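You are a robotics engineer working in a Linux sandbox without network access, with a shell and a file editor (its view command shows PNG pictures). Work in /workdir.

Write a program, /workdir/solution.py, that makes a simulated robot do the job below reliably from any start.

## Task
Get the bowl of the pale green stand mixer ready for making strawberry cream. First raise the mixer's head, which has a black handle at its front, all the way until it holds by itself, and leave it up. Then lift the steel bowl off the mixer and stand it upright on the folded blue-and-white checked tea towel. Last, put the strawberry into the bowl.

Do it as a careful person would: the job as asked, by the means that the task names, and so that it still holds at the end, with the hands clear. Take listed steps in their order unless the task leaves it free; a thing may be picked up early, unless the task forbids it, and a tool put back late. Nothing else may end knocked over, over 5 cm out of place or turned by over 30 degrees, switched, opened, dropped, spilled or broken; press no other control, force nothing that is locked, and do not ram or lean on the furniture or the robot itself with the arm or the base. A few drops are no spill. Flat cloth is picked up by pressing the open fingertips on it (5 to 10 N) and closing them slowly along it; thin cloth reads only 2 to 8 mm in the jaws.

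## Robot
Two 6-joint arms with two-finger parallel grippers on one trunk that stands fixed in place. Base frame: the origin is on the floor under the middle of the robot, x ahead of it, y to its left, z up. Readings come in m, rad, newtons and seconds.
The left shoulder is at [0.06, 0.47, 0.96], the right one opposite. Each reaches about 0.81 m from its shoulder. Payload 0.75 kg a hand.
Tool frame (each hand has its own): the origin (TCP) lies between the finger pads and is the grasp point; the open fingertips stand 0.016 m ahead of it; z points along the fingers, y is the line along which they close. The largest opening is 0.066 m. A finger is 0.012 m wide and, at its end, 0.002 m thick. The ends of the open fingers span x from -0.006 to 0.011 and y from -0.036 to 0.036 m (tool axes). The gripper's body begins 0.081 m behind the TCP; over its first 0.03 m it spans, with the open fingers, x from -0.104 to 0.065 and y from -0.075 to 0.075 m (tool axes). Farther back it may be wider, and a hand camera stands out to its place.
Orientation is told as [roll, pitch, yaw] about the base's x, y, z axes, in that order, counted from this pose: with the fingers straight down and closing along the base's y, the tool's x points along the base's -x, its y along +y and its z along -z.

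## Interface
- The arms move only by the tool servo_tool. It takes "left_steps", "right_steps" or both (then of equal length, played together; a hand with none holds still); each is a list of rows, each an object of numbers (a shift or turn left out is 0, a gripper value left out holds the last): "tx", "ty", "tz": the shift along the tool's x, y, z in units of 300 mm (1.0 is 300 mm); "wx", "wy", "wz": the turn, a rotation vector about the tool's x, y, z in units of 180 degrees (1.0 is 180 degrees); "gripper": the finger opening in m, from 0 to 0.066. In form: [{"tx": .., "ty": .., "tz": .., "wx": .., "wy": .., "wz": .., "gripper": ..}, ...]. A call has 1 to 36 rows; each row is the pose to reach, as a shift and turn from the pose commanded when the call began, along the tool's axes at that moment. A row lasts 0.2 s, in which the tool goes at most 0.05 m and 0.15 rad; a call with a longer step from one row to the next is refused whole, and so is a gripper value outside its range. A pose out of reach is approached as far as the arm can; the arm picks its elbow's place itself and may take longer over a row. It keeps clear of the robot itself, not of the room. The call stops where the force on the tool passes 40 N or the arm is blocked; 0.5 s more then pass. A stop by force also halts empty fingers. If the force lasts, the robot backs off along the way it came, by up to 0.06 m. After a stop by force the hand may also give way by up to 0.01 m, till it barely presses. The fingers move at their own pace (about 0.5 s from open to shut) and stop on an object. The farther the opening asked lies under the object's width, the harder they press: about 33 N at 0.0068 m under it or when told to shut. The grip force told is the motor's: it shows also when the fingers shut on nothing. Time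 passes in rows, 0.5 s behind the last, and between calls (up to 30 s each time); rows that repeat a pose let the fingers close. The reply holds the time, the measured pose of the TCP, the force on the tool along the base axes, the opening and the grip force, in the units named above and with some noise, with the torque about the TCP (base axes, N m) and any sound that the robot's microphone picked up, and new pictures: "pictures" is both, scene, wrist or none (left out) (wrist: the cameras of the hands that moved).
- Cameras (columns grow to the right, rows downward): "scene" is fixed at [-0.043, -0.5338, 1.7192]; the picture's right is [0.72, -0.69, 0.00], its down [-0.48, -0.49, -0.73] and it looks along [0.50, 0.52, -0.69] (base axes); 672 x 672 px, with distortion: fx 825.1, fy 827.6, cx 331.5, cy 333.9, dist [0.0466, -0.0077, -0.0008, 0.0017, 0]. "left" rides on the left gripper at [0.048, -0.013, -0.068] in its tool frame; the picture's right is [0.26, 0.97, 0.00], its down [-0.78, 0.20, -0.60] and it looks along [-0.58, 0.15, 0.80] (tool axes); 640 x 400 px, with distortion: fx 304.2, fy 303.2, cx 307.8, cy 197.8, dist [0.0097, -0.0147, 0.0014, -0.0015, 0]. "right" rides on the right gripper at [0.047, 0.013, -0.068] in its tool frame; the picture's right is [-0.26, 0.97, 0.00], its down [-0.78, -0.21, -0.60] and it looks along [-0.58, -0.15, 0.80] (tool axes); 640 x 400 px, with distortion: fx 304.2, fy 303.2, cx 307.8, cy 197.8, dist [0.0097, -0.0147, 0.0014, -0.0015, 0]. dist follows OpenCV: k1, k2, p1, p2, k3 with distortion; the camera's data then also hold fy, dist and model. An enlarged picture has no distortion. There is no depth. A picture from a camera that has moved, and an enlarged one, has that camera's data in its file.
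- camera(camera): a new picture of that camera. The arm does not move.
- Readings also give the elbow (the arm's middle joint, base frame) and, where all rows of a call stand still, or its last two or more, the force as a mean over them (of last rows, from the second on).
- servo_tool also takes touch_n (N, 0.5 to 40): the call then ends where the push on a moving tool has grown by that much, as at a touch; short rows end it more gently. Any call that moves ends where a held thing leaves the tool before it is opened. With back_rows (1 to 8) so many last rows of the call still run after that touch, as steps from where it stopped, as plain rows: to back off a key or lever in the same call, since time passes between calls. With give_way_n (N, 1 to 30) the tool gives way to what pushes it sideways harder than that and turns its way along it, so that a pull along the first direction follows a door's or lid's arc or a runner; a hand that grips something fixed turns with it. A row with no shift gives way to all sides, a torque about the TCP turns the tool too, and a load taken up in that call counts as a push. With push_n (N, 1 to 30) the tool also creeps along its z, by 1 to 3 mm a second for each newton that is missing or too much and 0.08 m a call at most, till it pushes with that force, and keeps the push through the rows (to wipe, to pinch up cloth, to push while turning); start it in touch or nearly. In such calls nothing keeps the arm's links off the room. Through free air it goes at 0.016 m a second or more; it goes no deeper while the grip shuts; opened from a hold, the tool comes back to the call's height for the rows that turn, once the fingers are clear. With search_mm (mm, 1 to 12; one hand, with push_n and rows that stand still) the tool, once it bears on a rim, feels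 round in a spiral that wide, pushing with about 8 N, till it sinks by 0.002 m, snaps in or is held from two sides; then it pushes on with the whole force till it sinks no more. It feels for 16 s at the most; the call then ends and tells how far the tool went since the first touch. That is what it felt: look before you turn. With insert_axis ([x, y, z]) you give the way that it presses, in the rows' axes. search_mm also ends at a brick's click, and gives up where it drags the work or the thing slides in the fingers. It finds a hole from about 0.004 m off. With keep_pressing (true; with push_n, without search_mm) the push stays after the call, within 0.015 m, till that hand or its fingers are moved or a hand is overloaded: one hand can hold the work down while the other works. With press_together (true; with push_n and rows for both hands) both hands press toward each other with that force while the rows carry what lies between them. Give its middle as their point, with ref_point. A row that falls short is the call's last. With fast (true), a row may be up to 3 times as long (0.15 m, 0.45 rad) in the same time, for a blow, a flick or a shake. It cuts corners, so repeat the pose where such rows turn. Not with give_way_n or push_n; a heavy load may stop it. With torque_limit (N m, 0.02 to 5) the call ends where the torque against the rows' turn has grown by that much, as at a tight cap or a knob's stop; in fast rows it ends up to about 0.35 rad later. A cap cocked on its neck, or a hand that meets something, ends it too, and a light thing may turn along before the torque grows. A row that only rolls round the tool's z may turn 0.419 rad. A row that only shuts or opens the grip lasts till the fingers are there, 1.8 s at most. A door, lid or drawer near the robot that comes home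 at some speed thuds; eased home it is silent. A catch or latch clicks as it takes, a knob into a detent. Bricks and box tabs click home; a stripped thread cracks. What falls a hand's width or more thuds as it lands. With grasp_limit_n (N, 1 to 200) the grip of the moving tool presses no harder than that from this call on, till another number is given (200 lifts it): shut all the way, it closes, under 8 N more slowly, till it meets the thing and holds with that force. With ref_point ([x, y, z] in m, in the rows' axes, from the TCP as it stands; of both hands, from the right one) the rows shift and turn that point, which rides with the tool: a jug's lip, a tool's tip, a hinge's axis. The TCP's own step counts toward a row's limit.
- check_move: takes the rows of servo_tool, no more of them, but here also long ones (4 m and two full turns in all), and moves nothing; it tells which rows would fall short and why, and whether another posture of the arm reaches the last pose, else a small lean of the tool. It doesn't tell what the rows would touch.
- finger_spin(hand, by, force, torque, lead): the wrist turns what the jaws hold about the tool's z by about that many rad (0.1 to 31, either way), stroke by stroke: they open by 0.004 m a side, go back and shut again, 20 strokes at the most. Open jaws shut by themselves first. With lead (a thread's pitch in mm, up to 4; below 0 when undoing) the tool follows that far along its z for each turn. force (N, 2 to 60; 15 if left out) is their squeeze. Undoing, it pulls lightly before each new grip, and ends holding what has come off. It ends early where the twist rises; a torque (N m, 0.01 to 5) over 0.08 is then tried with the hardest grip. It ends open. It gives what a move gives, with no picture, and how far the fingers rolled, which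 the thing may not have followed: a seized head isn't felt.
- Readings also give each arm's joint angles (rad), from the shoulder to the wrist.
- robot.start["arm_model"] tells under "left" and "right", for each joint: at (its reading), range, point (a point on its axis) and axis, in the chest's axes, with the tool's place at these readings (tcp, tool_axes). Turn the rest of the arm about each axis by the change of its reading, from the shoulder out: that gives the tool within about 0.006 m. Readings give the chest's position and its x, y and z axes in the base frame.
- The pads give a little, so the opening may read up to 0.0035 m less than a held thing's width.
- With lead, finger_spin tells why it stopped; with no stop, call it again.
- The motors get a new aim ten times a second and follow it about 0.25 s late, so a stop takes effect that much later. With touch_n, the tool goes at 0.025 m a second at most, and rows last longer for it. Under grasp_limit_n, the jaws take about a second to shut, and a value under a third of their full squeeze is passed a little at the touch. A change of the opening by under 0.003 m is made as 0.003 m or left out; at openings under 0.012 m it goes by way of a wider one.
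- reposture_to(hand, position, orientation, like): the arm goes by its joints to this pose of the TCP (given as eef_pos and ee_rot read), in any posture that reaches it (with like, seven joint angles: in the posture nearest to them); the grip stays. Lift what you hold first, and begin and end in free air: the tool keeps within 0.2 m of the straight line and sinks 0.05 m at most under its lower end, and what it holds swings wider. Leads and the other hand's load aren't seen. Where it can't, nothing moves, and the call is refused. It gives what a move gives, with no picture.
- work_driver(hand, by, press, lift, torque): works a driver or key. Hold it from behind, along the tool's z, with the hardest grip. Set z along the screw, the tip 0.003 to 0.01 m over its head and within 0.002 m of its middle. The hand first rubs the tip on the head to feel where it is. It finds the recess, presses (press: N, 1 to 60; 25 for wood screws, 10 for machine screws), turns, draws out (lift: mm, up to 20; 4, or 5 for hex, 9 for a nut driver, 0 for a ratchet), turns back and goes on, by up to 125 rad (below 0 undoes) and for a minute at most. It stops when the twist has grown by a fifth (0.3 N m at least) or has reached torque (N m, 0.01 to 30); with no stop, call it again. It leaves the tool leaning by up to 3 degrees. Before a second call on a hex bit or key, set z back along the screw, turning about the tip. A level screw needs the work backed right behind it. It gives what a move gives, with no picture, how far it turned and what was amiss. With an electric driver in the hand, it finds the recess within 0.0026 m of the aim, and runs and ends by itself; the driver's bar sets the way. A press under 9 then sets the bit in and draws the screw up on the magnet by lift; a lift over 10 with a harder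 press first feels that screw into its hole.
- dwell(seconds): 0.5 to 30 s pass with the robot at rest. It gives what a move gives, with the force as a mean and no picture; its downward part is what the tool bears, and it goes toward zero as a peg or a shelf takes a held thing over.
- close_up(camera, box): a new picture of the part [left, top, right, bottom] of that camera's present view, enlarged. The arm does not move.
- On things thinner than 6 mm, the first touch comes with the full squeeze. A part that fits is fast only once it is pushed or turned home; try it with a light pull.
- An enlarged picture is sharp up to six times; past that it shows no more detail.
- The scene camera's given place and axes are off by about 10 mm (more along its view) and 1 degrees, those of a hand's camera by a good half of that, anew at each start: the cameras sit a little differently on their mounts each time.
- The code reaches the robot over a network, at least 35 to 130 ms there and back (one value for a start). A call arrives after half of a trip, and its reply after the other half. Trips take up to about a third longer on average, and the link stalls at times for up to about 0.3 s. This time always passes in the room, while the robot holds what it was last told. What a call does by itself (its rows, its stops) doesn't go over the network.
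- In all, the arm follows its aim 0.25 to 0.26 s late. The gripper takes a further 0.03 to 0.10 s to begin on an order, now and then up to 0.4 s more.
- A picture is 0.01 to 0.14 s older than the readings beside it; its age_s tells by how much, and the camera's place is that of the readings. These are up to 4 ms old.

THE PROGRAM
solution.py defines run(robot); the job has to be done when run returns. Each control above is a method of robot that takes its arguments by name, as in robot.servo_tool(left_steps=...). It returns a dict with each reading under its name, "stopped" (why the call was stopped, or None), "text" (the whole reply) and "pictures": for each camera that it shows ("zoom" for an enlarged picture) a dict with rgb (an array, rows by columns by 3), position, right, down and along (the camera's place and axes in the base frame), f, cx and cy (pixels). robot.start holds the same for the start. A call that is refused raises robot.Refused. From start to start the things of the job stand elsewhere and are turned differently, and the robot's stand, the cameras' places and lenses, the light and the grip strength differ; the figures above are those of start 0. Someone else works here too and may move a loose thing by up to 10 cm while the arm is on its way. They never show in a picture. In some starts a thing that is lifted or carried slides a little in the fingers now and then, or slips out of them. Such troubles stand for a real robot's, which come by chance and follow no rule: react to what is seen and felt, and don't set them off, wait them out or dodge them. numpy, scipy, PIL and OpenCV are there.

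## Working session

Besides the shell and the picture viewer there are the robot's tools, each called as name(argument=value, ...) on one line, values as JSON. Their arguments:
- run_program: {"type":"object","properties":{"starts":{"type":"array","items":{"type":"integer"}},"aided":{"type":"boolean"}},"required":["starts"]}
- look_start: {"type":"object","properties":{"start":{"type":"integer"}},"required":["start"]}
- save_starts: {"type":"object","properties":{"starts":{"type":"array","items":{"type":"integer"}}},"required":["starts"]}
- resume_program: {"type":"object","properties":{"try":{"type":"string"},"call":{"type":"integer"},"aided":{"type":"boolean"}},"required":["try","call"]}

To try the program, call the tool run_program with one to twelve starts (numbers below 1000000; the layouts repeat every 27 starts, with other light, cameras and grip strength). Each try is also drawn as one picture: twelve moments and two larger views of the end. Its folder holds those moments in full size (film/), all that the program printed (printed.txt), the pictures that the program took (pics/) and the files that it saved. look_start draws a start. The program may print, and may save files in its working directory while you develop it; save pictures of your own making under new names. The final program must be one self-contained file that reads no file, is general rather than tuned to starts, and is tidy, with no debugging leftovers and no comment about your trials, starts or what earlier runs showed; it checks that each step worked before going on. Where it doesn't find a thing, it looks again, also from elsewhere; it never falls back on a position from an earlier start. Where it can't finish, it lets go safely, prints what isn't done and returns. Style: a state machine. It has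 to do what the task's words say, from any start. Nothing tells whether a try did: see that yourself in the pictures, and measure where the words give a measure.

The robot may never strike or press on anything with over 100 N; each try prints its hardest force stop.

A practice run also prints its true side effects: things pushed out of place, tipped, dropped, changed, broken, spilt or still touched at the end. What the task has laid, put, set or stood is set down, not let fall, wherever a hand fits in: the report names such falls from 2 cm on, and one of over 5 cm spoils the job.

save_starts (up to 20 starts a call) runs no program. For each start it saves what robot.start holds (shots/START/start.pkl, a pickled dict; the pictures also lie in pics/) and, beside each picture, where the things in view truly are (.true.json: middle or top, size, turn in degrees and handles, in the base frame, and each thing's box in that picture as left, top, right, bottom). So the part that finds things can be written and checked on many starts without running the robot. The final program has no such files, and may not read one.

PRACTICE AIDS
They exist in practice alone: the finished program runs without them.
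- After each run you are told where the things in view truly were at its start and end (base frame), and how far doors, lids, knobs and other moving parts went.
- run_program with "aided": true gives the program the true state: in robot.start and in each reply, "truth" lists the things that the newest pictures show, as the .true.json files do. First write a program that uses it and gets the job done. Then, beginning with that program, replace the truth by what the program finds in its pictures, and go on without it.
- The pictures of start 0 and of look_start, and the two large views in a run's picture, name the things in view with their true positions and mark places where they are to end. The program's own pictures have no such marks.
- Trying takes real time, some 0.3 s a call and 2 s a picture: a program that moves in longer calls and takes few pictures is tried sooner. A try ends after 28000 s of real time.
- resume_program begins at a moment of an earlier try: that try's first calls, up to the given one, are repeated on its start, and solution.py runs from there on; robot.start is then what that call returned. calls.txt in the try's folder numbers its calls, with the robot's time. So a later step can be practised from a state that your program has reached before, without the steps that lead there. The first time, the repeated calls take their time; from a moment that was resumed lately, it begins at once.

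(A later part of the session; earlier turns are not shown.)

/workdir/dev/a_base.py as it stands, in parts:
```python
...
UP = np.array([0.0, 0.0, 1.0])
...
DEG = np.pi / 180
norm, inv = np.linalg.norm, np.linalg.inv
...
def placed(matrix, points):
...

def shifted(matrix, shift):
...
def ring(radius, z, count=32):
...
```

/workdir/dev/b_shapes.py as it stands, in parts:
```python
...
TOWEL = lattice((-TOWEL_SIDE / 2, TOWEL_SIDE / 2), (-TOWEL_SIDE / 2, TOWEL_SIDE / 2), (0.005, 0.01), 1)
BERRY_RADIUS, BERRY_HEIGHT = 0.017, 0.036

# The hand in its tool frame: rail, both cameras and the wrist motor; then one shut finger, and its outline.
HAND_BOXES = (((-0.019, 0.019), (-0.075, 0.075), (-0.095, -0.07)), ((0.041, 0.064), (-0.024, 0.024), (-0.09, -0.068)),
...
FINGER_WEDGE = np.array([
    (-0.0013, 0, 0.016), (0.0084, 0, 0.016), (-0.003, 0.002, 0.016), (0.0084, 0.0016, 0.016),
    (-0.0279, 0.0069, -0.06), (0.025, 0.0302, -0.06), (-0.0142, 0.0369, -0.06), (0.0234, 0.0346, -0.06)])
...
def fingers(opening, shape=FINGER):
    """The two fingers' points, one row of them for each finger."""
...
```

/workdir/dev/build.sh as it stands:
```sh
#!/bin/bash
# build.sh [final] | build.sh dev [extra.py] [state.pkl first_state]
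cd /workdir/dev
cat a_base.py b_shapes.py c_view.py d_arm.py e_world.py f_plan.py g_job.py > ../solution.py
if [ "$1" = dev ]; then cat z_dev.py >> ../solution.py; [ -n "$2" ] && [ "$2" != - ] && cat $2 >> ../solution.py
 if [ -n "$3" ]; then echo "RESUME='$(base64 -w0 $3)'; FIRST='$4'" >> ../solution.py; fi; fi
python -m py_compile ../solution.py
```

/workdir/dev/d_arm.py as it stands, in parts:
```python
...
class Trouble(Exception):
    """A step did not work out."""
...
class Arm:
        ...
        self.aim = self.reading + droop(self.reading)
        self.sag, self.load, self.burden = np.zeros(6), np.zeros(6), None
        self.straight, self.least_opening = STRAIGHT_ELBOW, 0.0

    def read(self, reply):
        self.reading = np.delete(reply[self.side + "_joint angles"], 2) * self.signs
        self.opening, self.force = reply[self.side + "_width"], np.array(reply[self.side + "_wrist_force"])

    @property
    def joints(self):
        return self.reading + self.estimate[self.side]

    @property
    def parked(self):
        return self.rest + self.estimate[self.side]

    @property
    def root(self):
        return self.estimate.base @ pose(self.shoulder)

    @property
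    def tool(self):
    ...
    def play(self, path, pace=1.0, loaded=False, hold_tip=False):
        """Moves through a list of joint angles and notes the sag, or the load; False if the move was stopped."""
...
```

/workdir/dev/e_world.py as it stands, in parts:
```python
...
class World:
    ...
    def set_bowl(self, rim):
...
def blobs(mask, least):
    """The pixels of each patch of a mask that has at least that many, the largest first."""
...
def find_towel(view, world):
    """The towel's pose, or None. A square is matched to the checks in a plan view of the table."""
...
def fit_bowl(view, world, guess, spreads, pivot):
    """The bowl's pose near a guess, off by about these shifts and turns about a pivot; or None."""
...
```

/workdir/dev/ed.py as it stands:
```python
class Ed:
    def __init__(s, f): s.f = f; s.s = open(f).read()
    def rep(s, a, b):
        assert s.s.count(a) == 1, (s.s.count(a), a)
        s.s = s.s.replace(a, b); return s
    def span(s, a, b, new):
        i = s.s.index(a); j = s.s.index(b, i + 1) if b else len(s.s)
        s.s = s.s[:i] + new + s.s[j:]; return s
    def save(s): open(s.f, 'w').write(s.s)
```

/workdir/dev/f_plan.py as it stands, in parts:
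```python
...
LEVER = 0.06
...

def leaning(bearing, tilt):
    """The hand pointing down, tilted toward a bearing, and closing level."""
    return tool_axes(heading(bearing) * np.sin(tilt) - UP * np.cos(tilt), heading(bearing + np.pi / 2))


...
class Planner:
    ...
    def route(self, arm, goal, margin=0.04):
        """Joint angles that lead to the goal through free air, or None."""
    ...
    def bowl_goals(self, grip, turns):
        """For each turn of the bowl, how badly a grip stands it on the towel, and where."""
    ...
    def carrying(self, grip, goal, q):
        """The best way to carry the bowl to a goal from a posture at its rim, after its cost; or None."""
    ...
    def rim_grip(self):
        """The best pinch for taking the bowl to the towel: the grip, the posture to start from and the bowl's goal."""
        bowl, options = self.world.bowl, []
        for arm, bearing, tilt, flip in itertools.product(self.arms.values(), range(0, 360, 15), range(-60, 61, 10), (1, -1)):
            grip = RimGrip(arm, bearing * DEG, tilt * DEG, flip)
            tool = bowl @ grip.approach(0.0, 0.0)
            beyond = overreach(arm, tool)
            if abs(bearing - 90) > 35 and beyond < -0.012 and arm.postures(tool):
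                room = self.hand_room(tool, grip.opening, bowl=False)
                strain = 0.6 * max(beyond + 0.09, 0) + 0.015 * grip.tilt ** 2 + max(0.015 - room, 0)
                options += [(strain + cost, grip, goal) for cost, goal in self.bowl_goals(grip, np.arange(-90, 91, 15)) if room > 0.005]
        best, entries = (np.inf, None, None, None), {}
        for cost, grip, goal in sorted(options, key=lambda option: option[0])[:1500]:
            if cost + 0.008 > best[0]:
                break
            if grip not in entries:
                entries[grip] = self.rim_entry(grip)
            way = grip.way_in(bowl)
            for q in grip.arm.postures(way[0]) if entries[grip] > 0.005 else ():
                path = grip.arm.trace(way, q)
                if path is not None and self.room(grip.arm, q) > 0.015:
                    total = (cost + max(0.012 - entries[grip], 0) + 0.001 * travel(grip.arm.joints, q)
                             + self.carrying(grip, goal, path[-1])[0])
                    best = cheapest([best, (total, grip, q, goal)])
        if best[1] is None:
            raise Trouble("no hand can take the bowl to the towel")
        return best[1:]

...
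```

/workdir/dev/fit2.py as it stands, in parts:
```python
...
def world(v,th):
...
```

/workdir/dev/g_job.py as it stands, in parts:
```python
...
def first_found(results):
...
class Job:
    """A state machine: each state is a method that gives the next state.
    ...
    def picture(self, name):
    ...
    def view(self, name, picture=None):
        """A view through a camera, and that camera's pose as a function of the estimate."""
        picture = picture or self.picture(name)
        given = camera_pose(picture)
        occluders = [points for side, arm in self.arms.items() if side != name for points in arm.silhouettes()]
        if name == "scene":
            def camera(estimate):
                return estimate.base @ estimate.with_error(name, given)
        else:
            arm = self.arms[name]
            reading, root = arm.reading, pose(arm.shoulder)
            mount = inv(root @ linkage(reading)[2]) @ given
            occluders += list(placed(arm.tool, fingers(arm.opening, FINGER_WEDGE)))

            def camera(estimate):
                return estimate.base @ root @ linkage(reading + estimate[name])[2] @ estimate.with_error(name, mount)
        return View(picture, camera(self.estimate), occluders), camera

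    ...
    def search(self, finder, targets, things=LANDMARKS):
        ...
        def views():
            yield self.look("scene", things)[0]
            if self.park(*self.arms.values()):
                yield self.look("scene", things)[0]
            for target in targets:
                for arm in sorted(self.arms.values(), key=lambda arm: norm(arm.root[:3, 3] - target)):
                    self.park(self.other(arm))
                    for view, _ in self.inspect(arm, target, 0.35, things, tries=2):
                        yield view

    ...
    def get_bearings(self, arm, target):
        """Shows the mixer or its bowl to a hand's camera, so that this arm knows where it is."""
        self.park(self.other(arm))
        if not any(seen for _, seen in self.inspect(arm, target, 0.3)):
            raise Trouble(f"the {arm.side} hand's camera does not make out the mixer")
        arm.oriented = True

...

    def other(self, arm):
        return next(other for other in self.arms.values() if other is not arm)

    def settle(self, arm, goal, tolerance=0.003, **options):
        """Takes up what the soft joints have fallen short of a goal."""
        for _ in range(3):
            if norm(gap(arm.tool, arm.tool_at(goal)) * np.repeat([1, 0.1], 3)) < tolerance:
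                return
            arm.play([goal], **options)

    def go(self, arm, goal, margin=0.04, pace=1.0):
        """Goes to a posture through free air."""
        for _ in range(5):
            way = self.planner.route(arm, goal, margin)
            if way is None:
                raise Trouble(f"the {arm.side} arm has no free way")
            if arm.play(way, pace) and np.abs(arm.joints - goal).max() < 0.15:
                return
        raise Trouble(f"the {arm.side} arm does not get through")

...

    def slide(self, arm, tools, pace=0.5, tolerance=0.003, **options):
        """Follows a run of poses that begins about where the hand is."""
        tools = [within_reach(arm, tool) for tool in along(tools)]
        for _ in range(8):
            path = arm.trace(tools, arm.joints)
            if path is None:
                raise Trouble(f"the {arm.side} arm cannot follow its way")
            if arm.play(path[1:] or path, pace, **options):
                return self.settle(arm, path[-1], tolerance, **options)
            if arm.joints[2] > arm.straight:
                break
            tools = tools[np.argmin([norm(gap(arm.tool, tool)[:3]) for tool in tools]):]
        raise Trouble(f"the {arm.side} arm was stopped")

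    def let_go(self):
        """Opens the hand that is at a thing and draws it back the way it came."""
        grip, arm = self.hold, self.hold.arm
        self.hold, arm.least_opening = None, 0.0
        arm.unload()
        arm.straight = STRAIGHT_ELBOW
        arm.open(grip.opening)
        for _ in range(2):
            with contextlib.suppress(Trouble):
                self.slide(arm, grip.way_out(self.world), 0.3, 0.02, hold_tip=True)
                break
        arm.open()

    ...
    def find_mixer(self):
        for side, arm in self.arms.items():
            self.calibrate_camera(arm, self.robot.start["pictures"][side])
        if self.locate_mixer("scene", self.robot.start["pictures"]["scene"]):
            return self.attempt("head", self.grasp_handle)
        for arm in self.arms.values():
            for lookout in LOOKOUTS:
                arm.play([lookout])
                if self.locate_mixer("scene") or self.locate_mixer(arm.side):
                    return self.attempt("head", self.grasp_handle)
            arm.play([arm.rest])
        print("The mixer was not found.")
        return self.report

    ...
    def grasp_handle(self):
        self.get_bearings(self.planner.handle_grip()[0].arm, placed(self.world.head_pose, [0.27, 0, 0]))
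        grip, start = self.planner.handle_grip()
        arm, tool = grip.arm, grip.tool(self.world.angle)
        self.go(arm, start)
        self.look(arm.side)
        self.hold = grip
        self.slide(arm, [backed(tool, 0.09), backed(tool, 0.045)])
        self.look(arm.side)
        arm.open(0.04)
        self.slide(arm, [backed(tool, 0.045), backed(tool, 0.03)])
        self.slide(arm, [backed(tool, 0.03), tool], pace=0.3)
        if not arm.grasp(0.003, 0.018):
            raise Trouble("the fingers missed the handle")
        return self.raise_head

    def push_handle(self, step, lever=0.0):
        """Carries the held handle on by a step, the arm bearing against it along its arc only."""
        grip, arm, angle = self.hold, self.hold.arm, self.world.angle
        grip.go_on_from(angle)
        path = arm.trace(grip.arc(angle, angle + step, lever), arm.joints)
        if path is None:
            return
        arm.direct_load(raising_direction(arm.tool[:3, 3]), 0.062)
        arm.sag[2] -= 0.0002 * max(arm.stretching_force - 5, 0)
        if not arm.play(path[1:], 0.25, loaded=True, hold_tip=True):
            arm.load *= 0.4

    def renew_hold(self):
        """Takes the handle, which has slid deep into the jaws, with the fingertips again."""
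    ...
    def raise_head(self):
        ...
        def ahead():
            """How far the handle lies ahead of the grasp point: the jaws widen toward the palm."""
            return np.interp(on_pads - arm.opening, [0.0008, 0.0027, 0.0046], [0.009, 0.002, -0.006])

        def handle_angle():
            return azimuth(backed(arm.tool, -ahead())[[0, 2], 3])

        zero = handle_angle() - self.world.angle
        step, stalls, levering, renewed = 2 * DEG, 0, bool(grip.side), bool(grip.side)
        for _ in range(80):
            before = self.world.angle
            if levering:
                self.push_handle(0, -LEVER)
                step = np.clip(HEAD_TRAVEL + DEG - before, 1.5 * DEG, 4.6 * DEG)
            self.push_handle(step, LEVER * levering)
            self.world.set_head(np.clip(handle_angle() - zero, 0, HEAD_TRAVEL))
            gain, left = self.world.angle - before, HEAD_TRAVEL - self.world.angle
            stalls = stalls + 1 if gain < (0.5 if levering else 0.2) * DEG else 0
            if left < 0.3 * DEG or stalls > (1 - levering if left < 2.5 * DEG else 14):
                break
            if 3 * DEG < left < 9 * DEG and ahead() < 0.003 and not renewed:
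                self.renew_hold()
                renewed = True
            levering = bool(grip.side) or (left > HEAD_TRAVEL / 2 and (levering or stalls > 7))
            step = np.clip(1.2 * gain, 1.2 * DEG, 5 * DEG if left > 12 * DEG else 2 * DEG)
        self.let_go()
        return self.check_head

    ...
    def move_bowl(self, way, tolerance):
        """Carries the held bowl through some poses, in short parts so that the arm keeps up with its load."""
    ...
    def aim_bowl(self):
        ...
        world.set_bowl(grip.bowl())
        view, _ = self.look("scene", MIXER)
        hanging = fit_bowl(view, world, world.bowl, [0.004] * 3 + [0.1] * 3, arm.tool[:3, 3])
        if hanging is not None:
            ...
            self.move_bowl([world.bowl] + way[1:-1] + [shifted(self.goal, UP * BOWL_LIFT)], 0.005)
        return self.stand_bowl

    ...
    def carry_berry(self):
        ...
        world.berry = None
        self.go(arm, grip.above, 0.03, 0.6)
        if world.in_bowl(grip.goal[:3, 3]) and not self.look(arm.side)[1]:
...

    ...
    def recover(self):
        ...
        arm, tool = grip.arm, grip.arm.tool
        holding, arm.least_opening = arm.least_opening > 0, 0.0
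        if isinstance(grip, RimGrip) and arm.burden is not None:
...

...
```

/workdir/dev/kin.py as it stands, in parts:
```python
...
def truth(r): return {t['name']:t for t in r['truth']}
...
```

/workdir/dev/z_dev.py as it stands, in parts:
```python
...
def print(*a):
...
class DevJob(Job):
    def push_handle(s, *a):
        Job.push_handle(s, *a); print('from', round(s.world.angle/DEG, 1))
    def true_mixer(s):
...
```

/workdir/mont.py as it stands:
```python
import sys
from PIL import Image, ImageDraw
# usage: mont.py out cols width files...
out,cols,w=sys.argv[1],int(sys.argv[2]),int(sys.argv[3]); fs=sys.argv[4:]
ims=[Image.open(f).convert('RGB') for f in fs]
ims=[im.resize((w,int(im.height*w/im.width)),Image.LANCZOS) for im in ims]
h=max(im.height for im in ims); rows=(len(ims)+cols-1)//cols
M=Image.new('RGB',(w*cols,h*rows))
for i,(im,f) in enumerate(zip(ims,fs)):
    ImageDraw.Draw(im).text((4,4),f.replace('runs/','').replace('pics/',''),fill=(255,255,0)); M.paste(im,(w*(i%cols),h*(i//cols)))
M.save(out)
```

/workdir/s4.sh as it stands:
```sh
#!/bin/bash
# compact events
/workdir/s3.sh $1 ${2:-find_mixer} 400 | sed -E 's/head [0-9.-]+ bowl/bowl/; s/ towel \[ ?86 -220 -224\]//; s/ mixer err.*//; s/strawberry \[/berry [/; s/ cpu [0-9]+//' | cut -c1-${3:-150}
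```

```bash
cd /workdir/dev; cat > /tmp/e.py <<'EOF'
import sys; sys.path.insert(0,'/workdir/dev')
from ed import Ed
e=Ed('b_shapes.py')
e.rep('BERRY_RADIUS, BERRY_HEIGHT = 0.017, 0.036\n','BERRY_RADIUS, BERRY_HEIGHT = 0.017, 0.036\nHELD_BERRY = np.vstack([ring(0.02, z, 12) for z in (-0.012, 0.02)])\n')
e.save()
e=Ed('g_job.py')
e.rep('''            occluders += list(placed(arm.tool, fingers(arm.opening, FINGER_WEDGE)))
''','''            occluders += list(placed(arm.tool, fingers(arm.opening, FINGER_WEDGE)))
            if isinstance(self.hold, BerryGrip) and arm.holding:
                occluders.append(placed(arm.tool, HELD_BERRY))
''')
e.rep('''                    self.park(self.other(arm))
                    for view''','''                    for view''')
e.rep('''        self.park(self.other(arm))
        if not any(seen''','''        if not any(seen''')
e.span('''    def other(self, arm):''','''    def settle(''','')
e.span('''    def go(self, arm, goal''','''    def slide(''','''    def swing(self, arm, goal, margin=0.04, pace=1.0):
        """Goes to a posture through free air."""
        for _ in range(5):
            way = self.planner.route(arm, goal, margin)
            if way is None:
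                raise Trouble(f"the {arm.side} arm has no free way")
            if arm.play(way, pace) and np.abs(arm.joints - goal).max() < 0.15:
                return
        raise Trouble(f"the {arm.side} arm does not get through")

    def park(self, but=None):
        """Brings the arms back to where they rested at first; True if one had to move."""
        away = [arm for arm in self.arms.values() if arm is not but and np.abs(arm.joints - arm.parked).max() > 0.15]
        for arm in away:
            self.swing(arm, arm.parked)
        return bool(away)

    def go(self, arm, goal, **options):
        """Only one arm is at work at a time."""
        self.park(but=arm)
        self.swing(arm, goal, **options)

''')
e.rep('''            if self.park(*self.arms.values()):''','''            if self.park():''')
e.rep('''        self.park(self.other(arm))
        self.go(arm, start)
        if not self.look''','''        self.go(arm, start)
        if not self.look''')
e.rep('''        self.park(self.other(arm))
        self.go(arm, start)
        self.follow_berry''','''        self.go(arm, start)
        self.follow_berry''')
e.rep('self.go(arm, grip.above, 0.03, 0.6)','self.go(arm, grip.above, margin=0.03, pace=0.6)')
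e.rep('''        self.park(*self.arms.values())
        return self.check_head''','''        self.park()
        return self.check_head''')
e.rep('''        for arm in self.arms.values():
            with contextlib.suppress(Trouble):
                self.park(arm)
''','''        with contextlib.suppress(Trouble):
            self.park()
''')
# head
e.rep('''        """Carries the held handle on by a step, the arm bearing against it along its arc only."""''','''        """Carries the held handle on by a step, the arm bearing against it along its arc only; False if stopped."""''')
e.rep('''        if path is None:
            return
        arm.direct_load''','''        if path is None:
            return False
        arm.direct_load''')
e.rep('''        if not arm.play(path[1:], 0.25, loaded=True, hold_tip=True):
            arm.load *= 0.4
''','''        free = arm.play(path[1:], 0.25, loaded=True, hold_tip=True)
        if not free:
            arm.load *= 0.4
        return free
''')
e.rep('''        step, stalls, levering, renewed = 2 * DEG, 0, bool(grip.side), bool(grip.side)''','''        step, stalls, levering, renewals = 2 * DEG, 0, bool(grip.side), 0 if grip.side else 2''')
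e.rep('''            self.push_handle(step, LEVER * levering)
''','''            free = self.push_handle(step, LEVER * levering)
''')
e.rep('''            if left < 0.3 * DEG or stalls > (1 - levering if left < 2.5 * DEG else 14):
                break
            if 3 * DEG < left < 9 * DEG and ahead() < 0.003 and not renewed:
                self.renew_hold()
                renewed = True
''','''            if left < 0.3 * DEG or stalls > 14 or (left < 2.5 * DEG and (stalls > 1 - levering or not free)):
                break
            if 1.5 * DEG < left < 9 * DEG and ahead() < 0.003 and renewals:
                self.renew_hold()
                renewals -= 1
''')
# bowl
e.span('''        hanging = fit_bowl(view''','''        return self.stand_bowl''','''        hanging = first_found(fit_bowl(view, world, world.bowl, [shift] * 3 + [swing] * 3, arm.tool[:3, 3])
                              for shift, swing in ((0.004, 0.1), (0.012, 0.2)))
        if hanging is not None:
            world.set_bowl(hanging)
            grip.in_bowl = inv(hanging) @ arm.tool
        towel = find_towel(view, world)
        if towel is not None:
            world.towel = towel
        goals = by_cost(self.planner.bowl_goals(grip, np.arange(-45, 46, 5)))
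        way = first_found(self.planner.carrying(grip, goal, arm.joints)[1] for _, goal in goals)
        if way is not None:
            self.move_bowl([world.bowl] + way[1:], 0.005)
''')
e.rep('''        holding, arm.least_opening = arm.least_opening > 0, 0.0''','''        holding, arm.least_opening = arm.holding, 0.0''')
e.save()
e=Ed('d_arm.py')
e.rep('''    @property
    def parked(self):''','''    @property
    def holding(self):
        return self.least_opening > 0

    @property
    def parked(self):''')
e.save()
e=Ed('f_plan.py')
e.rep('''def leaning(bearing, tilt):''','''def by_cost(options):
    return sorted(options, key=lambda option: option[0])


def leaning(bearing, tilt):''')
e.rep('in sorted(options, key=lambda option: option[0])[:1500]','in by_cost(options)[:1500]')
e.save()
e=Ed('z_dev.py')
e.rep("Job.push_handle(s, *a); print('from', round(s.world.angle/DEG, 1))","r = Job.push_handle(s, *a); print('from', round(s.world.angle/DEG, 1)); return r")
e.save()
EOF
python /tmp/e.py; grep -n "self.other\|\.other(" *.py | grep -v "^x\|^p" ; ./build.sh dev; cat ../s3.sh
```

```text
#!/bin/bash
# events only (no single calls), from a state on
sed -n "/== ${2:-find_mixer}/,\$p" /workdir/runs/$1/log.txt | grep -vE '^ +#[0-9]+ t=|^from|lead' | sed -E 's/np\.[a-z0-9]+//g; s/array//g; s/ +/ /g' | cut -c1-${3:-190}
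```

run_program(starts=[3,6,5,1], aided=true)

```text
start 3: the program ran to its end; ended at 210 s after 90 calls; force stops 0; side effects: none; picture: runs/032_start3/film.png
truly, at the start (base frame, m): stand mixer head middle [0.637, -0.056, 1.036], turned to -0.0 degrees (shut 0.0, open 50.0); mixer bowl middle [0.593, -0.126, 0.866], turned -45.0 degrees; folded tea towel middle [0.509, 0.127, 0.758], turned -45.0 degrees; hulled strawberry middle [0.39, -0.134, 0.768], turned 94.0 degrees
truly, at the end (base frame, m): stand mixer head middle [0.697, 0.004, 1.112], turned to 49.9 degrees (shut 0.0, open 50.0); mixer bowl middle [0.53, 0.117, 0.842], turned -22.0 degrees; folded tea towel middle [0.509, 0.127, 0.758], turned -45.0 degrees; hulled strawberry middle [0.534, 0.119, 0.791], turned 147.0 degrees
truly, parts that move: stand mixer head turns from 0 (shut) to 50 (open) degrees: -0 at the start, -0 to 49.9 on the way, 49.9 at the end; stand mixer beater turns from 0 (shut) to 180 (open) degrees: 0 at the start, 0 to 0 on the way, 0 at the end; stand mixer speed dial turns from 0 (shut) to 120 (open) degrees: 0 at the start, 0 to 0 on the way, 0 at the end

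start 6: the program ran to its end; ended at 220 s after 92 calls; force stops 0; side effects: berry was dropped, not set down; hulled strawberry was let fall 11 cm into its place; picture: runs/032_start6/film.png
truly, at the start (base frame, m): stand mixer head middle [0.672, -0.091, 1.036], turned to -0.0 degrees (shut 0.0, open 50.0); mixer bowl middle [0.628, -0.161, 0.866], turned -45.0 degrees; folded tea towel middle [0.544, 0.092, 0.758], turned -45.0 degrees; hulled strawberry middle [0.43, -0.04, 0.768], turned 79.0 degrees
truly, at the end (base frame, m): stand mixer head middle [0.732, -0.031, 1.112], turned to 49.9 degrees (shut 0.0, open 50.0); mixer bowl middle [0.568, 0.086, 0.842], turned -26.0 degrees; folded tea towel middle [0.545, 0.092, 0.758], turned -45.0 degrees; hulled strawberry middle [0.518, 0.097, 0.79], turned 86.0 degrees
truly, parts that move: stand mixer head turns from 0 (shut) to 50 (open) degrees: -0 at the start, -0 to 50 on the way, 49.9 at the end; stand mixer beater turns from 0 (shut) to 180 (open) degrees: 0 at the start, 0 to 0 on the way, 0 at the end

start 5: the program ran to its end; ended at 200 s after 85 calls; force stops 0; side effects: none; picture: runs/032_start5/film.png
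truly, at the start (base frame, m): stand mixer head middle [0.637, -0.056, 1.036], turned to -0.0 degrees (shut 0.0, open 50.0); mixer bowl middle [0.593, -0.126, 0.866], turned -45.0 degrees; folded tea towel middle [0.509, 0.127, 0.758], turned -45.0 degrees; hulled strawberry middle [0.423, -0.15, 0.768], turned -41.0 degrees
truly, at the end (base frame, m): stand mixer head middle [0.697, 0.005, 1.112], turned to 50.0 degrees (shut 0.0, open 50.0); mixer bowl middle [0.526, 0.13, 0.842], turned 4.0 degrees; folded tea towel middle [0.509, 0.127, 0.758], turned -45.0 degrees; hulled strawberry middle [0.423, -0.15, 0.768], turned -41.0 degrees
truly, parts that move: stand mixer head turns from 0 (shut) to 50 (open) degrees: -0 at the start, -0 to 50 on the way, 50 at the end; stand mixer beater turns from 0 (shut) to 180 (open) degrees: 0 at the start, 0 to 0 on the way, 0 at the end

start 1: the program ran to its end; ended at 205 s after 86 calls; force stops 4, the hardest at 40 N; side effects: none; picture: runs/032_start1/film.png
truly, at the start (base frame, m): stand mixer head middle [0.64, 0.261, 1.036], turned to -0.0 degrees (shut 0.0, open 50.0); mixer bowl middle [0.658, 0.18, 0.866], turned 0.0 degrees; folded tea towel middle [0.42, 0.3, 0.758], turned 0.0 degrees; hulled strawberry middle [0.474, -0.026, 0.768], turned -145.0 degrees
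truly, at the end (base frame, m): stand mixer head middle [0.64, 0.346, 1.112], turned to 50.0 degrees (shut 0.0, open 50.0); mixer bowl middle [0.448, 0.296, 0.842], turned -2.0 degrees; folded tea towel middle [0.42, 0.3, 0.758], turned 0.0 degrees; hulled strawberry middle [0.447, 0.304, 0.791], turned -64.0 degrees; stand mixer speed dial middle [0.713, 0.396, 1.056], turned to 0.0 degrees (shut 0.0, open 120.0)
truly, parts that move: stand mixer head turns from 0 (shut) to 50 (open) degrees: -0 at the start, -0 to 50 on the way, 50 at the end; stand mixer beater turns from 0 (shut) to 180 (open) degrees: 0 at the start, 0 to 0 on the way, 0 at the end; stand mixer speed dial turns from 0 (shut) to 120 (open) degrees: 0 at the start, 0 to 0 on the way, 0 at the end
```

```bash
cd /workdir; ./s4.sh 032_start6 grasp_bowl 170; echo; ./s4.sh 032_start5 check_berry 170
```

```text
== grasp_bowl call 35 bowl [ 205 0 -116] tilt 0 yaw 0 foot 0.79 berry [ 260 -207 -214]
* rim_grip right 300 50 -1 0 [ 82 -219 -66] 15
 look#37 right True rim:22/23 foot:5/14 shift [ 0.6 -0.1 -0.7] [-0. -0.1 0.1] |z| 0.3
== carry_bowl call 41 bowl [ 210 1 -116] tilt 1 yaw -3 foot 0.789 berry [ 260 -207 -214]
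* moved bowl [ 201 -2 -106] tilt 8 yaw -1 foot 0.78 berry [ 260 -207 -214] nominal [208. -1. -21.] load [ -1. -24. -8. -2. -1. -35.]
* moved bowl [ 75 -218 -100] tilt 8 yaw 15 foot 0.787 berry [ 260 -207 -214] nominal [ 82. -219. -17.] load [ -3. -23. -1. 7. 9. -46.]
== aim_bowl call 49 bowl [ 75 -218 -100] tilt 8 yaw 15 foot 0.787 berry [ 260 -207 -214]
 look#50 scene True head:153/166 handle:40/40 foot:18/24 shift [ 0.2 -1.5 -0.6] [ 0. -0. 0.] |z| 0.3
* fit_bowl mid [ 75 -222 -97] foot [ 71 -231 -171] tilt 7.2
* find_towel None
* moved bowl [ 81 -215 -114] tilt 0 yaw 20 foot 0.792 berry [ 260 -207 -214] nominal [ 82. -220. -38.] load [ -2. -26. -3. 6. 13. -36.]
== stand_bowl call 52 bowl [ 81 -215 -114] tilt 0 yaw 20 foot 0.792 berry [ 260 -207 -214]
* let go bowl [ 80 -218 -139] tilt 2 yaw 19 foot 0.764 towel [ 85 -219 -224] berry [ 260 -207 -214]
== check_head call 59 bowl [ 79 -216 -140] tilt 0 yaw 19 foot 0.767 towel [ 85 -219 -224] berry [ 260 -207 -214]
 look#60 scene True rim:50/90 foot:19/28 shift [ 4.2 -3.4 0.3] [-0.1 0. 0.1] |z| 1.3
* find_head 49.1
== check_bowl call 60 bowl [ 79 -216 -140] tilt 0 yaw 19 foot 0.767 towel [ 85 -219 -224] berry [ 260 -207 -214]
 look#61 scene True head:148/166 handle:40/40 foot:21/28 shift [-1.1 -0. -0.3] [ 0.1 0. -0.1] |z| 0.4
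* fit_bowl mid [ 80 -218 -141] foot [ 81 -217 -216] tilt 0.7
* find_towel None
== check_berry call 61 bowl [ 79 -216 -140] tilt 0 yaw 19 foot 0.767 towel [ 85 -219 -224] berry [ 260 -207 -214]
 look#62 scene True head:146/166 handle:40/40 foot:20/28 rim:85/90 shift [-0.1 0. -0.1] [ 0. 0. -0.] |z| 0.2
* find_berry [ 260 -213 -215]
== grasp_berry call 62 bowl [ 79 -216 -140] tilt 0 yaw 19 foot 0.767 towel [ 85 -219 -224] berry [ 260 -207 -214]
* berry_grip left tilt 40 goal [ 56 -187 -173] 31 [-1.2 0.7 1.5 0.9 0.8 -1.5] [-0.8 0.6 1.1 0.4 1. -0.8]
 look#66 left True head:71/77 handle:0/0 foot:7/10 rim:67/79 shift [-4.8 -6.9 0.1] [0.3 0.3 1.6] |z| 1.2
* berry_grip left tilt 40 goal [ 56 -187 -173] 31 [-1.2 0.7 1.4 0.9 0.7 -1.5] [-0.8 0.6 1.1 0.4 1. -0.8]
 look#68 left True head:4/4 handle:0/0 foot:10/20 rim:11/12 shift [ 8.4 -5.5 -7.5] [-0.6 -0.7 -1.6] |z| 1.6
* find_berry [ 256 -209 -215]
* find_berry [ 255 -207 -215]
== carry_berry call 72 bowl [ 79 -216 -140] tilt 0 yaw 19 foot 0.767 towel [ 85 -219 -224] berry [ 261 -207 -214]
 look#75 left True head:11/15 handle:0/0 foot:0/0 rim:15/15 shift [ 3.3 0.7 -1.8] [ 0.4 -0.4 0.2] |z| 1.4
Trouble: the left hand lost its hold.
== recover call 77 bowl [ 79 -216 -140] tilt 0 yaw 19 foot 0.767 towel [ 85 -219 -224] berry [ 100 -242 -192]
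* let go bowl [ 79 -216 -140] tilt 0 yaw 19 foot 0.767 towel [ 85 -219 -224] berry [ 100 -242 -192]
== check_head call 81 bowl [ 79 -216 -140] tilt 0 yaw 19 foot 0.767 towel [ 85 -219 -224] berry [ 100 -242 -192]
 look#82 scene True rim:86/86 foot:21/27 shift [-0. -0.1 0.1] [ 0.1 -0. 0. ] |z| 0.5
* find_head 49.4
== check_bowl call 82 bowl [ 79 -216 -140] tilt 0 yaw 19 foot 0.767 towel [ 85 -219 -224] berry [ 100 -242 -192]
 look#83 scene True head:149/166 handle:40/40 foot:20/26 shift [-0.3 -0. -0.2] [ 0. -0. 0.] |z| 0.3
* fit_bowl mid [ 79 -219 -141] foot [ 79 -219 -216] tilt 0.2
* find_towel None
== check_berry call 83 bowl [ 79 -216 -140] tilt 0 yaw 19 foot 0.767 towel [ 85 -219 -224] berry [ 100 -242 -192]
 look#84 scene True head:150/166 handle:40/40 foot:21/26 rim:86/87 shift [-0.5 0. -0.1] [ 0. -0. 0.] |z| 0.2
* find_berry None
 look#87 scene True head:149/166 handle:40/40 foot:23/28 rim:80/90 shift [ 0.4 -0.4 0.1] [0. 0. 0.] |z| 0.1
* find_berry None
 look#89 left True head:0/0 handle:0/0 foot:0/0 rim:46/52 shift [-1.2 -1.5 -0.6] [-0.1 0.1 0. ] |z| 0.8
* find_berry [ 105 -265 -188]
== check_head call 90 bowl [ 79 -216 -140] tilt 0 yaw 19 foot 0.767 towel [ 85 -219 -224] berry [ 100 -242 -192]
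 look#91 scene True rim:84/90 foot:20/28 shift [ 0.5 -0. -0.1] [-0. -0. -0.] |z| 0.2
* find_head 49.3
== check_bowl call 91 bowl [ 79 -216 -140] tilt 0 yaw 19 foot 0.767 towel [ 85 -219 -224] berry [ 100 -242 -192]
 look#92 scene True head:149/166 handle:40/40 foot:23/28 shift [-0.2 0.2 -0.2] [ 0. 0. -0.] |z| 0.2
* fit_bowl mid [ 80 -218 -141] foot [ 80 -217 -216] tilt 0.8
* find_towel None
== finish call 92 bowl [ 79 -216 -140] tilt 0 yaw 19 foot 0.767 towel [ 85 -219 -224] berry [ 100 -242 -192]
== report call 92 bowl [ 79 -216 -140] tilt 0 yaw 19 foot 0.767 towel [ 85 -219 -224] berry [ 100 -242 -192]
Done.

== check_berry call 61 bowl [ 85 -222 -140] tilt 0 yaw 49 foot 0.767 berry [ 342 -85 -214]
 look#62 scene True head:166/171 handle:34/40 foot:13/16 rim:83/85 shift [ 0.6 0.5 -0.2] [-0. 0. 0.] |z| 0.2
* find_berry None
 look#64 scene True head:166/171 handle:33/40 foot:17/28 rim:89/90 shift [ 0. 0.2 -0. ] [-0. 0. -0.] |z| 0.1
* find_berry [ 339 -89 -215]
== grasp_berry call 64 bowl [ 85 -222 -140] tilt 0 yaw 49 foot 0.767 berry [ 342 -85 -214]
Trouble: no hand can take the strawberry to the bowl.
== recover call 64 bowl [ 85 -222 -140] tilt 0 yaw 49 foot 0.767 berry [ 342 -85 -214]
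== check_head call 64 bowl [ 85 -222 -140] tilt 0 yaw 49 foot 0.767 berry [ 342 -85 -214]
 look#65 scene True rim:87/90 foot:17/28 shift [-0.3 0.1 -0.4] [-0. -0. -0.] |z| 0.2
* find_head 50.1
== check_bowl call 65 bowl [ 85 -222 -140] tilt 0 yaw 49 foot 0.767 berry [ 342 -85 -214]
 look#66 scene True head:165/171 handle:32/40 foot:17/28 shift [0.1 0. 0.2] [0. 0. 0.] |z| 0.1
* fit_bowl mid [ 85 -220 -140] foot [ 84 -219 -215] tilt 0.7
* find_towel None
== check_berry call 66 bowl [ 85 -222 -140] tilt 0 yaw 49 foot 0.767 berry [ 342 -85 -214]
 look#67 scene True head:164/171 handle:33/40 foot:17/28 rim:89/90 shift [ 0.3 0.2 -0.1] [-0. 0. 0.] |z| 0.1
* find_berry [ 339 -89 -215]
== grasp_berry call 67 bowl [ 85 -222 -140] tilt 0 yaw 49 foot 0.767 berry [ 342 -85 -214]
Trouble: no hand can take the strawberry to the bowl.
== recover call 67 bowl [ 85 -222 -140] tilt 0 yaw 49 foot 0.767 berry [ 342 -85 -214]
== check_head call 67 bowl [ 85 -222 -140] tilt 0 yaw 49 foot 0.767 berry [ 342 -85 -214]
 look#68 scene True rim:86/90 foot:17/28 shift [-0.3 0.2 -0.3] [-0. -0. -0.] |z| 0.2
* find_head 50.1
== check_bowl call 68 bowl [ 85 -222 -140] tilt 0 yaw 49 foot 0.767 berry [ 342 -85 -214]
 look#69 scene True head:165/171 handle:33/40 foot:17/28 shift [ 0. -0. 0.2] [-0. 0. 0.] |z| 0.1
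* fit_bowl mid [ 84 -220 -141] foot [ 84 -219 -215] tilt 0.7
* find_towel None
== check_berry call 69 bowl [ 85 -222 -140] tilt 0 yaw 49 foot 0.767 berry [ 342 -85 -214]
 look#70 scene True head:165/171 handle:34/40 foot:17/28 rim:89/90 shift [ 0.2 0.2 -0. ] [-0. 0. 0.] |z| 0.1
* find_berry [ 339 -89 -215]
== grasp_berry call 70 bowl [ 85 -222 -140] tilt 0 yaw 49 foot 0.767 berry [ 342 -85 -214]
Trouble: no hand can take the strawberry to the bowl.
== recover call 70 bowl [ 85 -222 -140] tilt 0 yaw 49 foot 0.767 berry [ 342 -85 -214]
== check_head call 70 bowl [ 85 -222 -140] tilt 0 yaw 49 foot 0.767 berry [ 342 -85 -214]
 look#71 scene True rim:86/90 foot:17/28 shift [-0.3 0.2 -0.3] [-0. -0. -0.] |z| 0.2
* find_head 50.0
== check_bowl call 71 bowl [ 85 -222 -140] tilt 0 yaw 49 foot 0.767 berry [ 342 -85 -214]
 look#72 scene True head:164/171 handle:33/40 foot:17/28 shift [ 0.1 -0.1 0.3] [-0. 0. 0.] |z| 0.1
* fit_bowl mid [ 84 -220 -141] foot [ 84 -219 -216] tilt 0.7
* find_towel None
== check_berry call 72 bowl [ 85 -222 -140] tilt 0 yaw 49 foot 0.767 berry [ 342 -85 -214]
 look#73 scene True head:164/171 handle:32/40 foot:17/28 rim:89/90 shift [0.3 0.1 0. ] [-0. 0. 0.] |z| 0.1
* find_berry [ 339 -89 -215]
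== grasp_berry call 73 bowl [ 85 -222 -140] tilt 0 yaw 49 foot 0.767 berry [ 342 -85 -214]
Trouble: no hand can take the strawberry to the bowl.
== recover call 73 bowl [ 85 -222 -140] tilt 0 yaw 49 foot 0.767 berry [ 342 -85 -214]
== check_head call 73 bowl [ 85 -222 -140] tilt 0 yaw 49 foot 0.767 berry [ 342 -85 -214]
 look#74 scene True rim:88/90 foot:17/28 shift [-0.3 0.1 -0.3] [-0. -0. -0.] |z| 0.2
* find_head 50.1
== check_bowl call 74 bowl [ 85 -222 -140] tilt 0 yaw 49 foot 0.767 berry [ 342 -85 -214]
 look#75 scene True head:165/171 handle:33/40 foot:17/28 shift [ 0.1 -0.1 0.3] [0. 0. 0.] |z| 0.1
* fit_bowl mid [ 84 -220 -140] foot [ 84 -219 -215] tilt 0.8
* find_towel None
== check_berry call 75 bowl [ 85 -222 -140] tilt 0 yaw 49 foot 0.767 berry [ 342 -85 -214]
 look#76 scene True head:164/171 handle:32/40 foot:17/28 rim:89/90 shift [ 0.2 0.2 -0. ] [-0. 0. 0.] |z| 0.1
* find_berry [ 339 -89 -215]
== grasp_berry call 76 bowl [ 85 -222 -140] tilt 0 yaw 49 foot 0.767 berry [ 342 -85 -214]
Trouble: no hand can take the strawberry to the bowl.
== recover call 76 bowl [ 85 -222 -140] tilt 0 yaw 49 foot 0.767 berry [ 342 -85 -214]
== check_head call 76 bowl [ 85 -222 -140] tilt 0 yaw 49 foot 0.767 berry [ 342 -85 -214]
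 look#77 scene True rim:87/90 foot:17/28 shift [-0.3 0.2 -0.3] [-0. -0. -0.] |z| 0.2
* find_head 50.1
== check_bowl call 77 bowl [ 85 -222 -140] tilt 0 yaw 49 foot 0.767 berry [ 342 -85 -214]
 look#78 scene True head:165/171 handle:33/40 foot:17/28 shift [ 0.1 -0.1 0.3] [0. 0. 0.] |z| 0.1
* fit_bowl mid [ 84 -220 -140] foot [ 84 -219 -215] tilt 0.8
* find_towel None
== check_berry call 78 bowl [ 85 -222 -140] tilt 0 yaw 49 foot 0.767 berry [ 342 -85 -214]
 look#79 scene True head:167/171 handle:33/40 foot:17/28 rim:89/90 shift [ 0.2 0.1 -0. ] [-0. 0. 0.] |z| 0.1
* find_berry [ 339 -89 -215]
== grasp_berry call 79 bowl [ 85 -222 -140] tilt 0 yaw 49 foot 0.767 berry [ 342 -85 -214]
Trouble: no hand can take the strawberry to the bowl.
== recover call 79 bowl [ 85 -222 -140] tilt 0 yaw 49 foot 0.767 berry [ 342 -85 -214]
== check_head call 79 bowl [ 85 -222 -140] tilt 0 yaw 49 foot 0.767 berry [ 342 -85 -214]
 look#80 scene True rim:89/90 foot:17/28 shift [-0.2 0.1 -0.3] [-0. -0. -0.] |z| 0.2
* find_head 49.9
== check_bowl call 80 bowl [ 85 -222 -140] tilt 0 yaw 49 foot 0.767 berry [ 342 -85 -214]
 look#81 scene True head:165/171 handle:33/40 foot:17/28 shift [ 0.1 -0.3 0.3] [ 0. 0. -0.] |z| 0.2
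* fit_bowl mid [ 85 -220 -140] foot [ 84 -219 -215] tilt 0.8
* find_towel None
== check_berry call 81 bowl [ 85 -222 -140] tilt 0 yaw 49 foot 0.767 berry [ 342 -85 -214]
 look#82 scene True head:165/171 handle:33/40 foot:17/28 rim:89/90 shift [ 0.2 -0.1 0. ] [ 0. 0. -0.] |z| 0.1
* find_berry [ 339 -90 -215]
== grasp_berry call 82 bowl [ 85 -222 -140] tilt 0 yaw 49 foot 0.767 berry [ 342 -85 -214]
Trouble: no hand can take the strawberry to the bowl.
== recover call 82 bowl [ 85 -222 -140] tilt 0 yaw 49 foot 0.767 berry [ 342 -85 -214]
== check_head call 82 bowl [ 85 -222 -140] tilt 0 yaw 49 foot 0.767 berry [ 342 -85 -214]
 look#83 scene True rim:87/90 foot:17/28 shift [-0.2 0.2 -0.3] [-0. -0. -0.] |z| 0.2
* find_head 50.1
== check_bowl call 83 bowl [ 85 -222 -140] tilt 0 yaw 49 foot 0.767 berry [ 342 -85 -214]
 look#84 scene True head:165/171 handle:33/40 foot:17/28 shift [ 0.1 -0.1 0.3] [0. 0. 0.] |z| 0.2
* fit_bowl mid [ 84 -220 -141] foot [ 84 -219 -216] tilt 0.7
* find_towel None
== check_berry call 84 bowl [ 85 -222 -140] tilt 0 yaw 49 foot 0.767 berry [ 342 -85 -214]
 look#85 scene True head:165/171 handle:33/40 foot:17/28 rim:88/90 shift [ 0.2 0.2 -0.1] [-0. 0. 0.] |z| 0.1
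* find_berry [ 339 -89 -215]
== finish call 85 bowl [ 85 -222 -140] tilt 0 yaw 49 foot 0.767 berry [ 342 -85 -214]
== report call 85 bowl [ 85 -222 -140] tilt 0 yaw 49 foot 0.767 berry [ 342 -85 -214]
Not done: putting the strawberry into the bowl.
```

```bash
cd /workdir; grep -E "^ +#(6[89]|7[0-9]) " runs/032_start6/log.txt | cut -c1-260; ls runs/032_start6/pics | tail -14 | tr '\n' ' '; sed -n '70,79p' runs/032_start6/calls.txt | cut -c1-200; python mont.py /tmp/a.png 3 520 runs/032_start6/fit_068.jpg runs/032_start6/pics/070_left.png runs/032_start6/fit_075.jpg
```

```text
   #69 t=159 l rows=5 F=[-9.2, 17.2, 4.7] w=0.0659 g=0.2 p [ 269 -234 -174] q [-1.12  0.84  1.29  0.85  0.7  -1.45]
   #71 t=161 l rows=6 F=[-11.1, 18.0, 5.2] w=0.0659 g=0.0 p [ 254 -206 -211] q [-1.08  0.99  1.14  0.84  0.68 -1.4 ]
   #72 t=165 l rows=9 F=[-0.8, -1.2, 4.1] w=0.0308 g=2.1 p [ 255 -204 -210] q [-1.08  0.99  1.13  0.84  0.68 -1.4 ]
   #73 t=169 l rows=14 F=[10.2, -19.2, -4.4] w=0.0308 g=2.7 p [ 288 -260  -82] q [-1.17  0.62  1.37  0.76  0.82 -1.36]
   #74 t=173 l rows=19 F=[0.5, -0.8, 2.0] w=0.0308 g=2.5 p [  87 -230  -36] q [-0.76  0.64  1.11  0.38  0.97 -0.79]
   #76 t=181 l rows=36 F=[3.0, -2.4, -0.9] w=0.0308 g=2.3 p [  70 -209  -59] q [-0.73  0.75  0.98  0.36  0.98 -0.74]
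   #77 t=184 l rows=36 F=[0.3, 0.1, 0.0] w=0.0059 g=0.2 ['heard: thud', 'stopped in row 5: the held thing left the tool']
   #78 t=185 l rows=3 F=[0.5, -0.1, 1.0] w=0.0456 g=0.1 p [  67 -206  -90] q [-0.73  0.8   1.    0.38  0.92 -0.76]
   #79 t=193 l rows=36 F=[-3.5, 3.8, -8.9] w=0.0456 g=0.0 p [  91 -234   33] q [-0.76  0.59  0.96  0.32  1.15 -0.69]
104_scene.json 104_scene.png 105_scene.json 105_scene.png 106_scene.json 106_scene.png 109_scene.json 109_scene.png 111_left.json 111_left.png 113_scene.json 113_scene.png 114_scene.json 114_scene.png 70 158.9 s camera
71 160.7 s servo_tool
72 165.4 s servo_tool
73 168.8 s servo_tool
74 173.2 s servo_tool
75 173.3 s camera
76 181.1 s servo_tool
77 183.6 s servo_tool
78 184.9 s servo_tool
79 192.7 s servo_toolTraceback (most recent call last):
  File "/workdir/mont.py", line 5, in <module>
    ims=[Image.open(f).convert('RGB') for f in fs]
         ~~~~~~~~~~^^^
    fp = builtins.open(filename, "rb")
FileNotFoundError: [Errno 2] No such file or directory: 'runs/032_start6/pics/070_left.png'
```

```bash
cd /workdir; ls runs/032_start6/pics/*left.png | tr '\n' ' '; ls runs/032_start6/ | grep -v "^state\|^fit" | tr '\n' ' '; L=($(ls runs/032_start6/pics/*left.png | tail -4)); python mont.py /tmp/a.png 2 640 ${L[@]}
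```

```text
runs/032_start6/pics/000_left.png runs/032_start6/pics/084_left.png runs/032_start6/pics/087_left.png runs/032_start6/pics/089_left.png runs/032_start6/pics/095_left.png runs/032_start6/pics/111_left.png calls.txt film film.png log.txt pics printed.txt solution.py 
```

View /tmp/a.png

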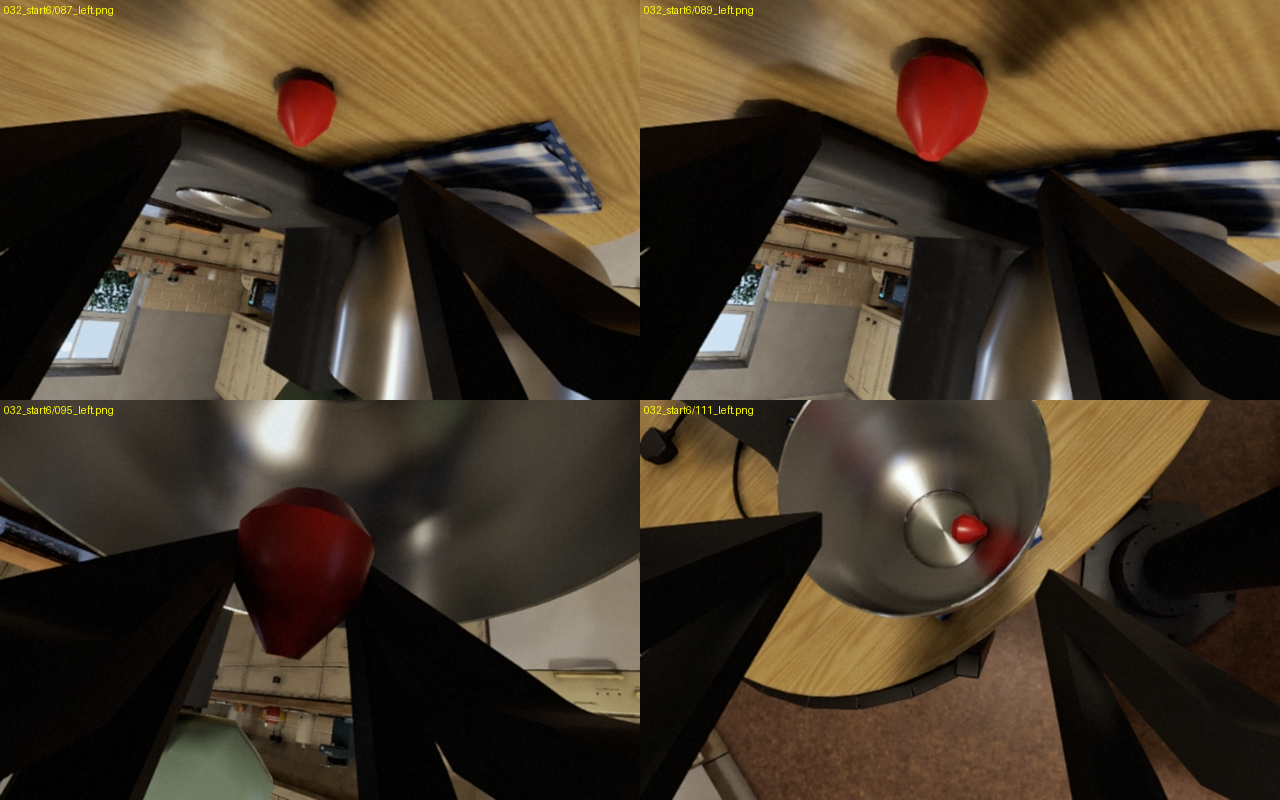

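```bash
cd /workdir/dev; cat > x10.py <<'EOF'
def watch(s):
    arm = s.hold.arm
    def shot(tag):
        p = s.picture(arm.side); v = s.view(arm.side, p)[0]
        px = blobs(v.maps['red'] > 0.6, 30)[0]
        t = s.robot.truth['hulled strawberry']
        print('* shot', tag, s.robot.last['t'], 'blob', px.mean(0).round(1), px.min(0), px.max(0), len(px), 'w', arm.opening, 'in tool', (placed(inv(arm.tool), placed(inv(s.true_mixer()), t['centre']))*1e3).round(1))
    shot('table')
    s.slide(arm, [arm.tool, shifted(arm.tool, UP*0.02)], 0.4, 0.02)
    for k in range(6):
        shot(k); s.robot.dwell(seconds=5)
DevJob.watch = watch
EOF
./build.sh dev x10.py ../runs/032_start6/state_072_carry_berry.pkl watch; ls ../runs/032_start6/state_072*
```

```text
../runs/032_start6/state_072_carry_berry.pkl
```

resume_program(try="032_start6", call=72, aided=true)

```text
start 6: the program ran to its end; ended at 166 s after 1 calls; force stops 0; side effects: berry is still touched; picture: runs/033_start6/film.png
truly, at the start (base frame, m): stand mixer head middle [0.672, -0.091, 1.036], turned to -0.0 degrees (shut 0.0, open 50.0); mixer bowl middle [0.628, -0.161, 0.866], turned -45.0 degrees; folded tea towel middle [0.544, 0.092, 0.758], turned -45.0 degrees; hulled strawberry middle [0.43, -0.04, 0.768], turned 79.0 degrees
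truly, at the end (base frame, m): stand mixer head middle [0.732, -0.031, 1.112], turned to 49.9 degrees (shut 0.0, open 50.0); mixer bowl middle [0.568, 0.086, 0.842], turned -26.0 degrees; folded tea towel middle [0.545, 0.092, 0.758], turned -45.0 degrees; hulled strawberry middle [0.429, -0.041, 0.768], turned 79.0 degrees; stand mixer middle [0.665, -0.099, 0.862], turned -45.0 degrees; dining table middle [0.741, -0.178, 0.375], turned -42.0 degrees; stand mixer beater middle [0.612, -0.151, 1.074], turned to 0.0 degrees (shut 0.0, open 180.0); dining chair middle [0.412, -0.207, 0.361], turned -88.0 degrees; stand mixer cord middle [0.86, -0.003, 0.757]
truly, parts that move: stand mixer head turns from 0 (shut) to 50 (open) degrees: -0 at the start, -0 to 50 on the way, 49.9 at the end; stand mixer beater turns from 0 (shut) to 180 (open) degrees: 0 at the start, 0 to 0 on the way, 0 at the end
```

```bash
cd /workdir; tail -12 runs/033_start6/log.txt | cut -c1-200; cat runs/033_start6/printed.txt | tail -5
```

```text
  File "solution.py", line 1844, in run
    state = self.perform(state)
  File "solution.py", line 1964, in perform
    return state()
  File "solution.py", line 1989, in watch
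    shot('table')
    ~~~~^^^^^^^^^
  File "solution.py", line 1988, in shot
    print('* shot', tag, s.robot.last['t'], 'blob', px.mean(0).round(1), px.min(0), px.max(0), len(px), 'w', arm.opening, 'in tool', (placed(inv(arm.tool), placed(inv(s.true_mixer()), t['centre']))*1e
                         ~~~~~~~~~~~~^^^^^
KeyError: 't'
```

```bash
cd /workdir/dev; sed -i "s/s.robot.last\['t'\], //" x10.py; ./build.sh dev x10.py ../runs/032_start6/state_072_carry_berry.pkl watch
```

```text
(no output)
```

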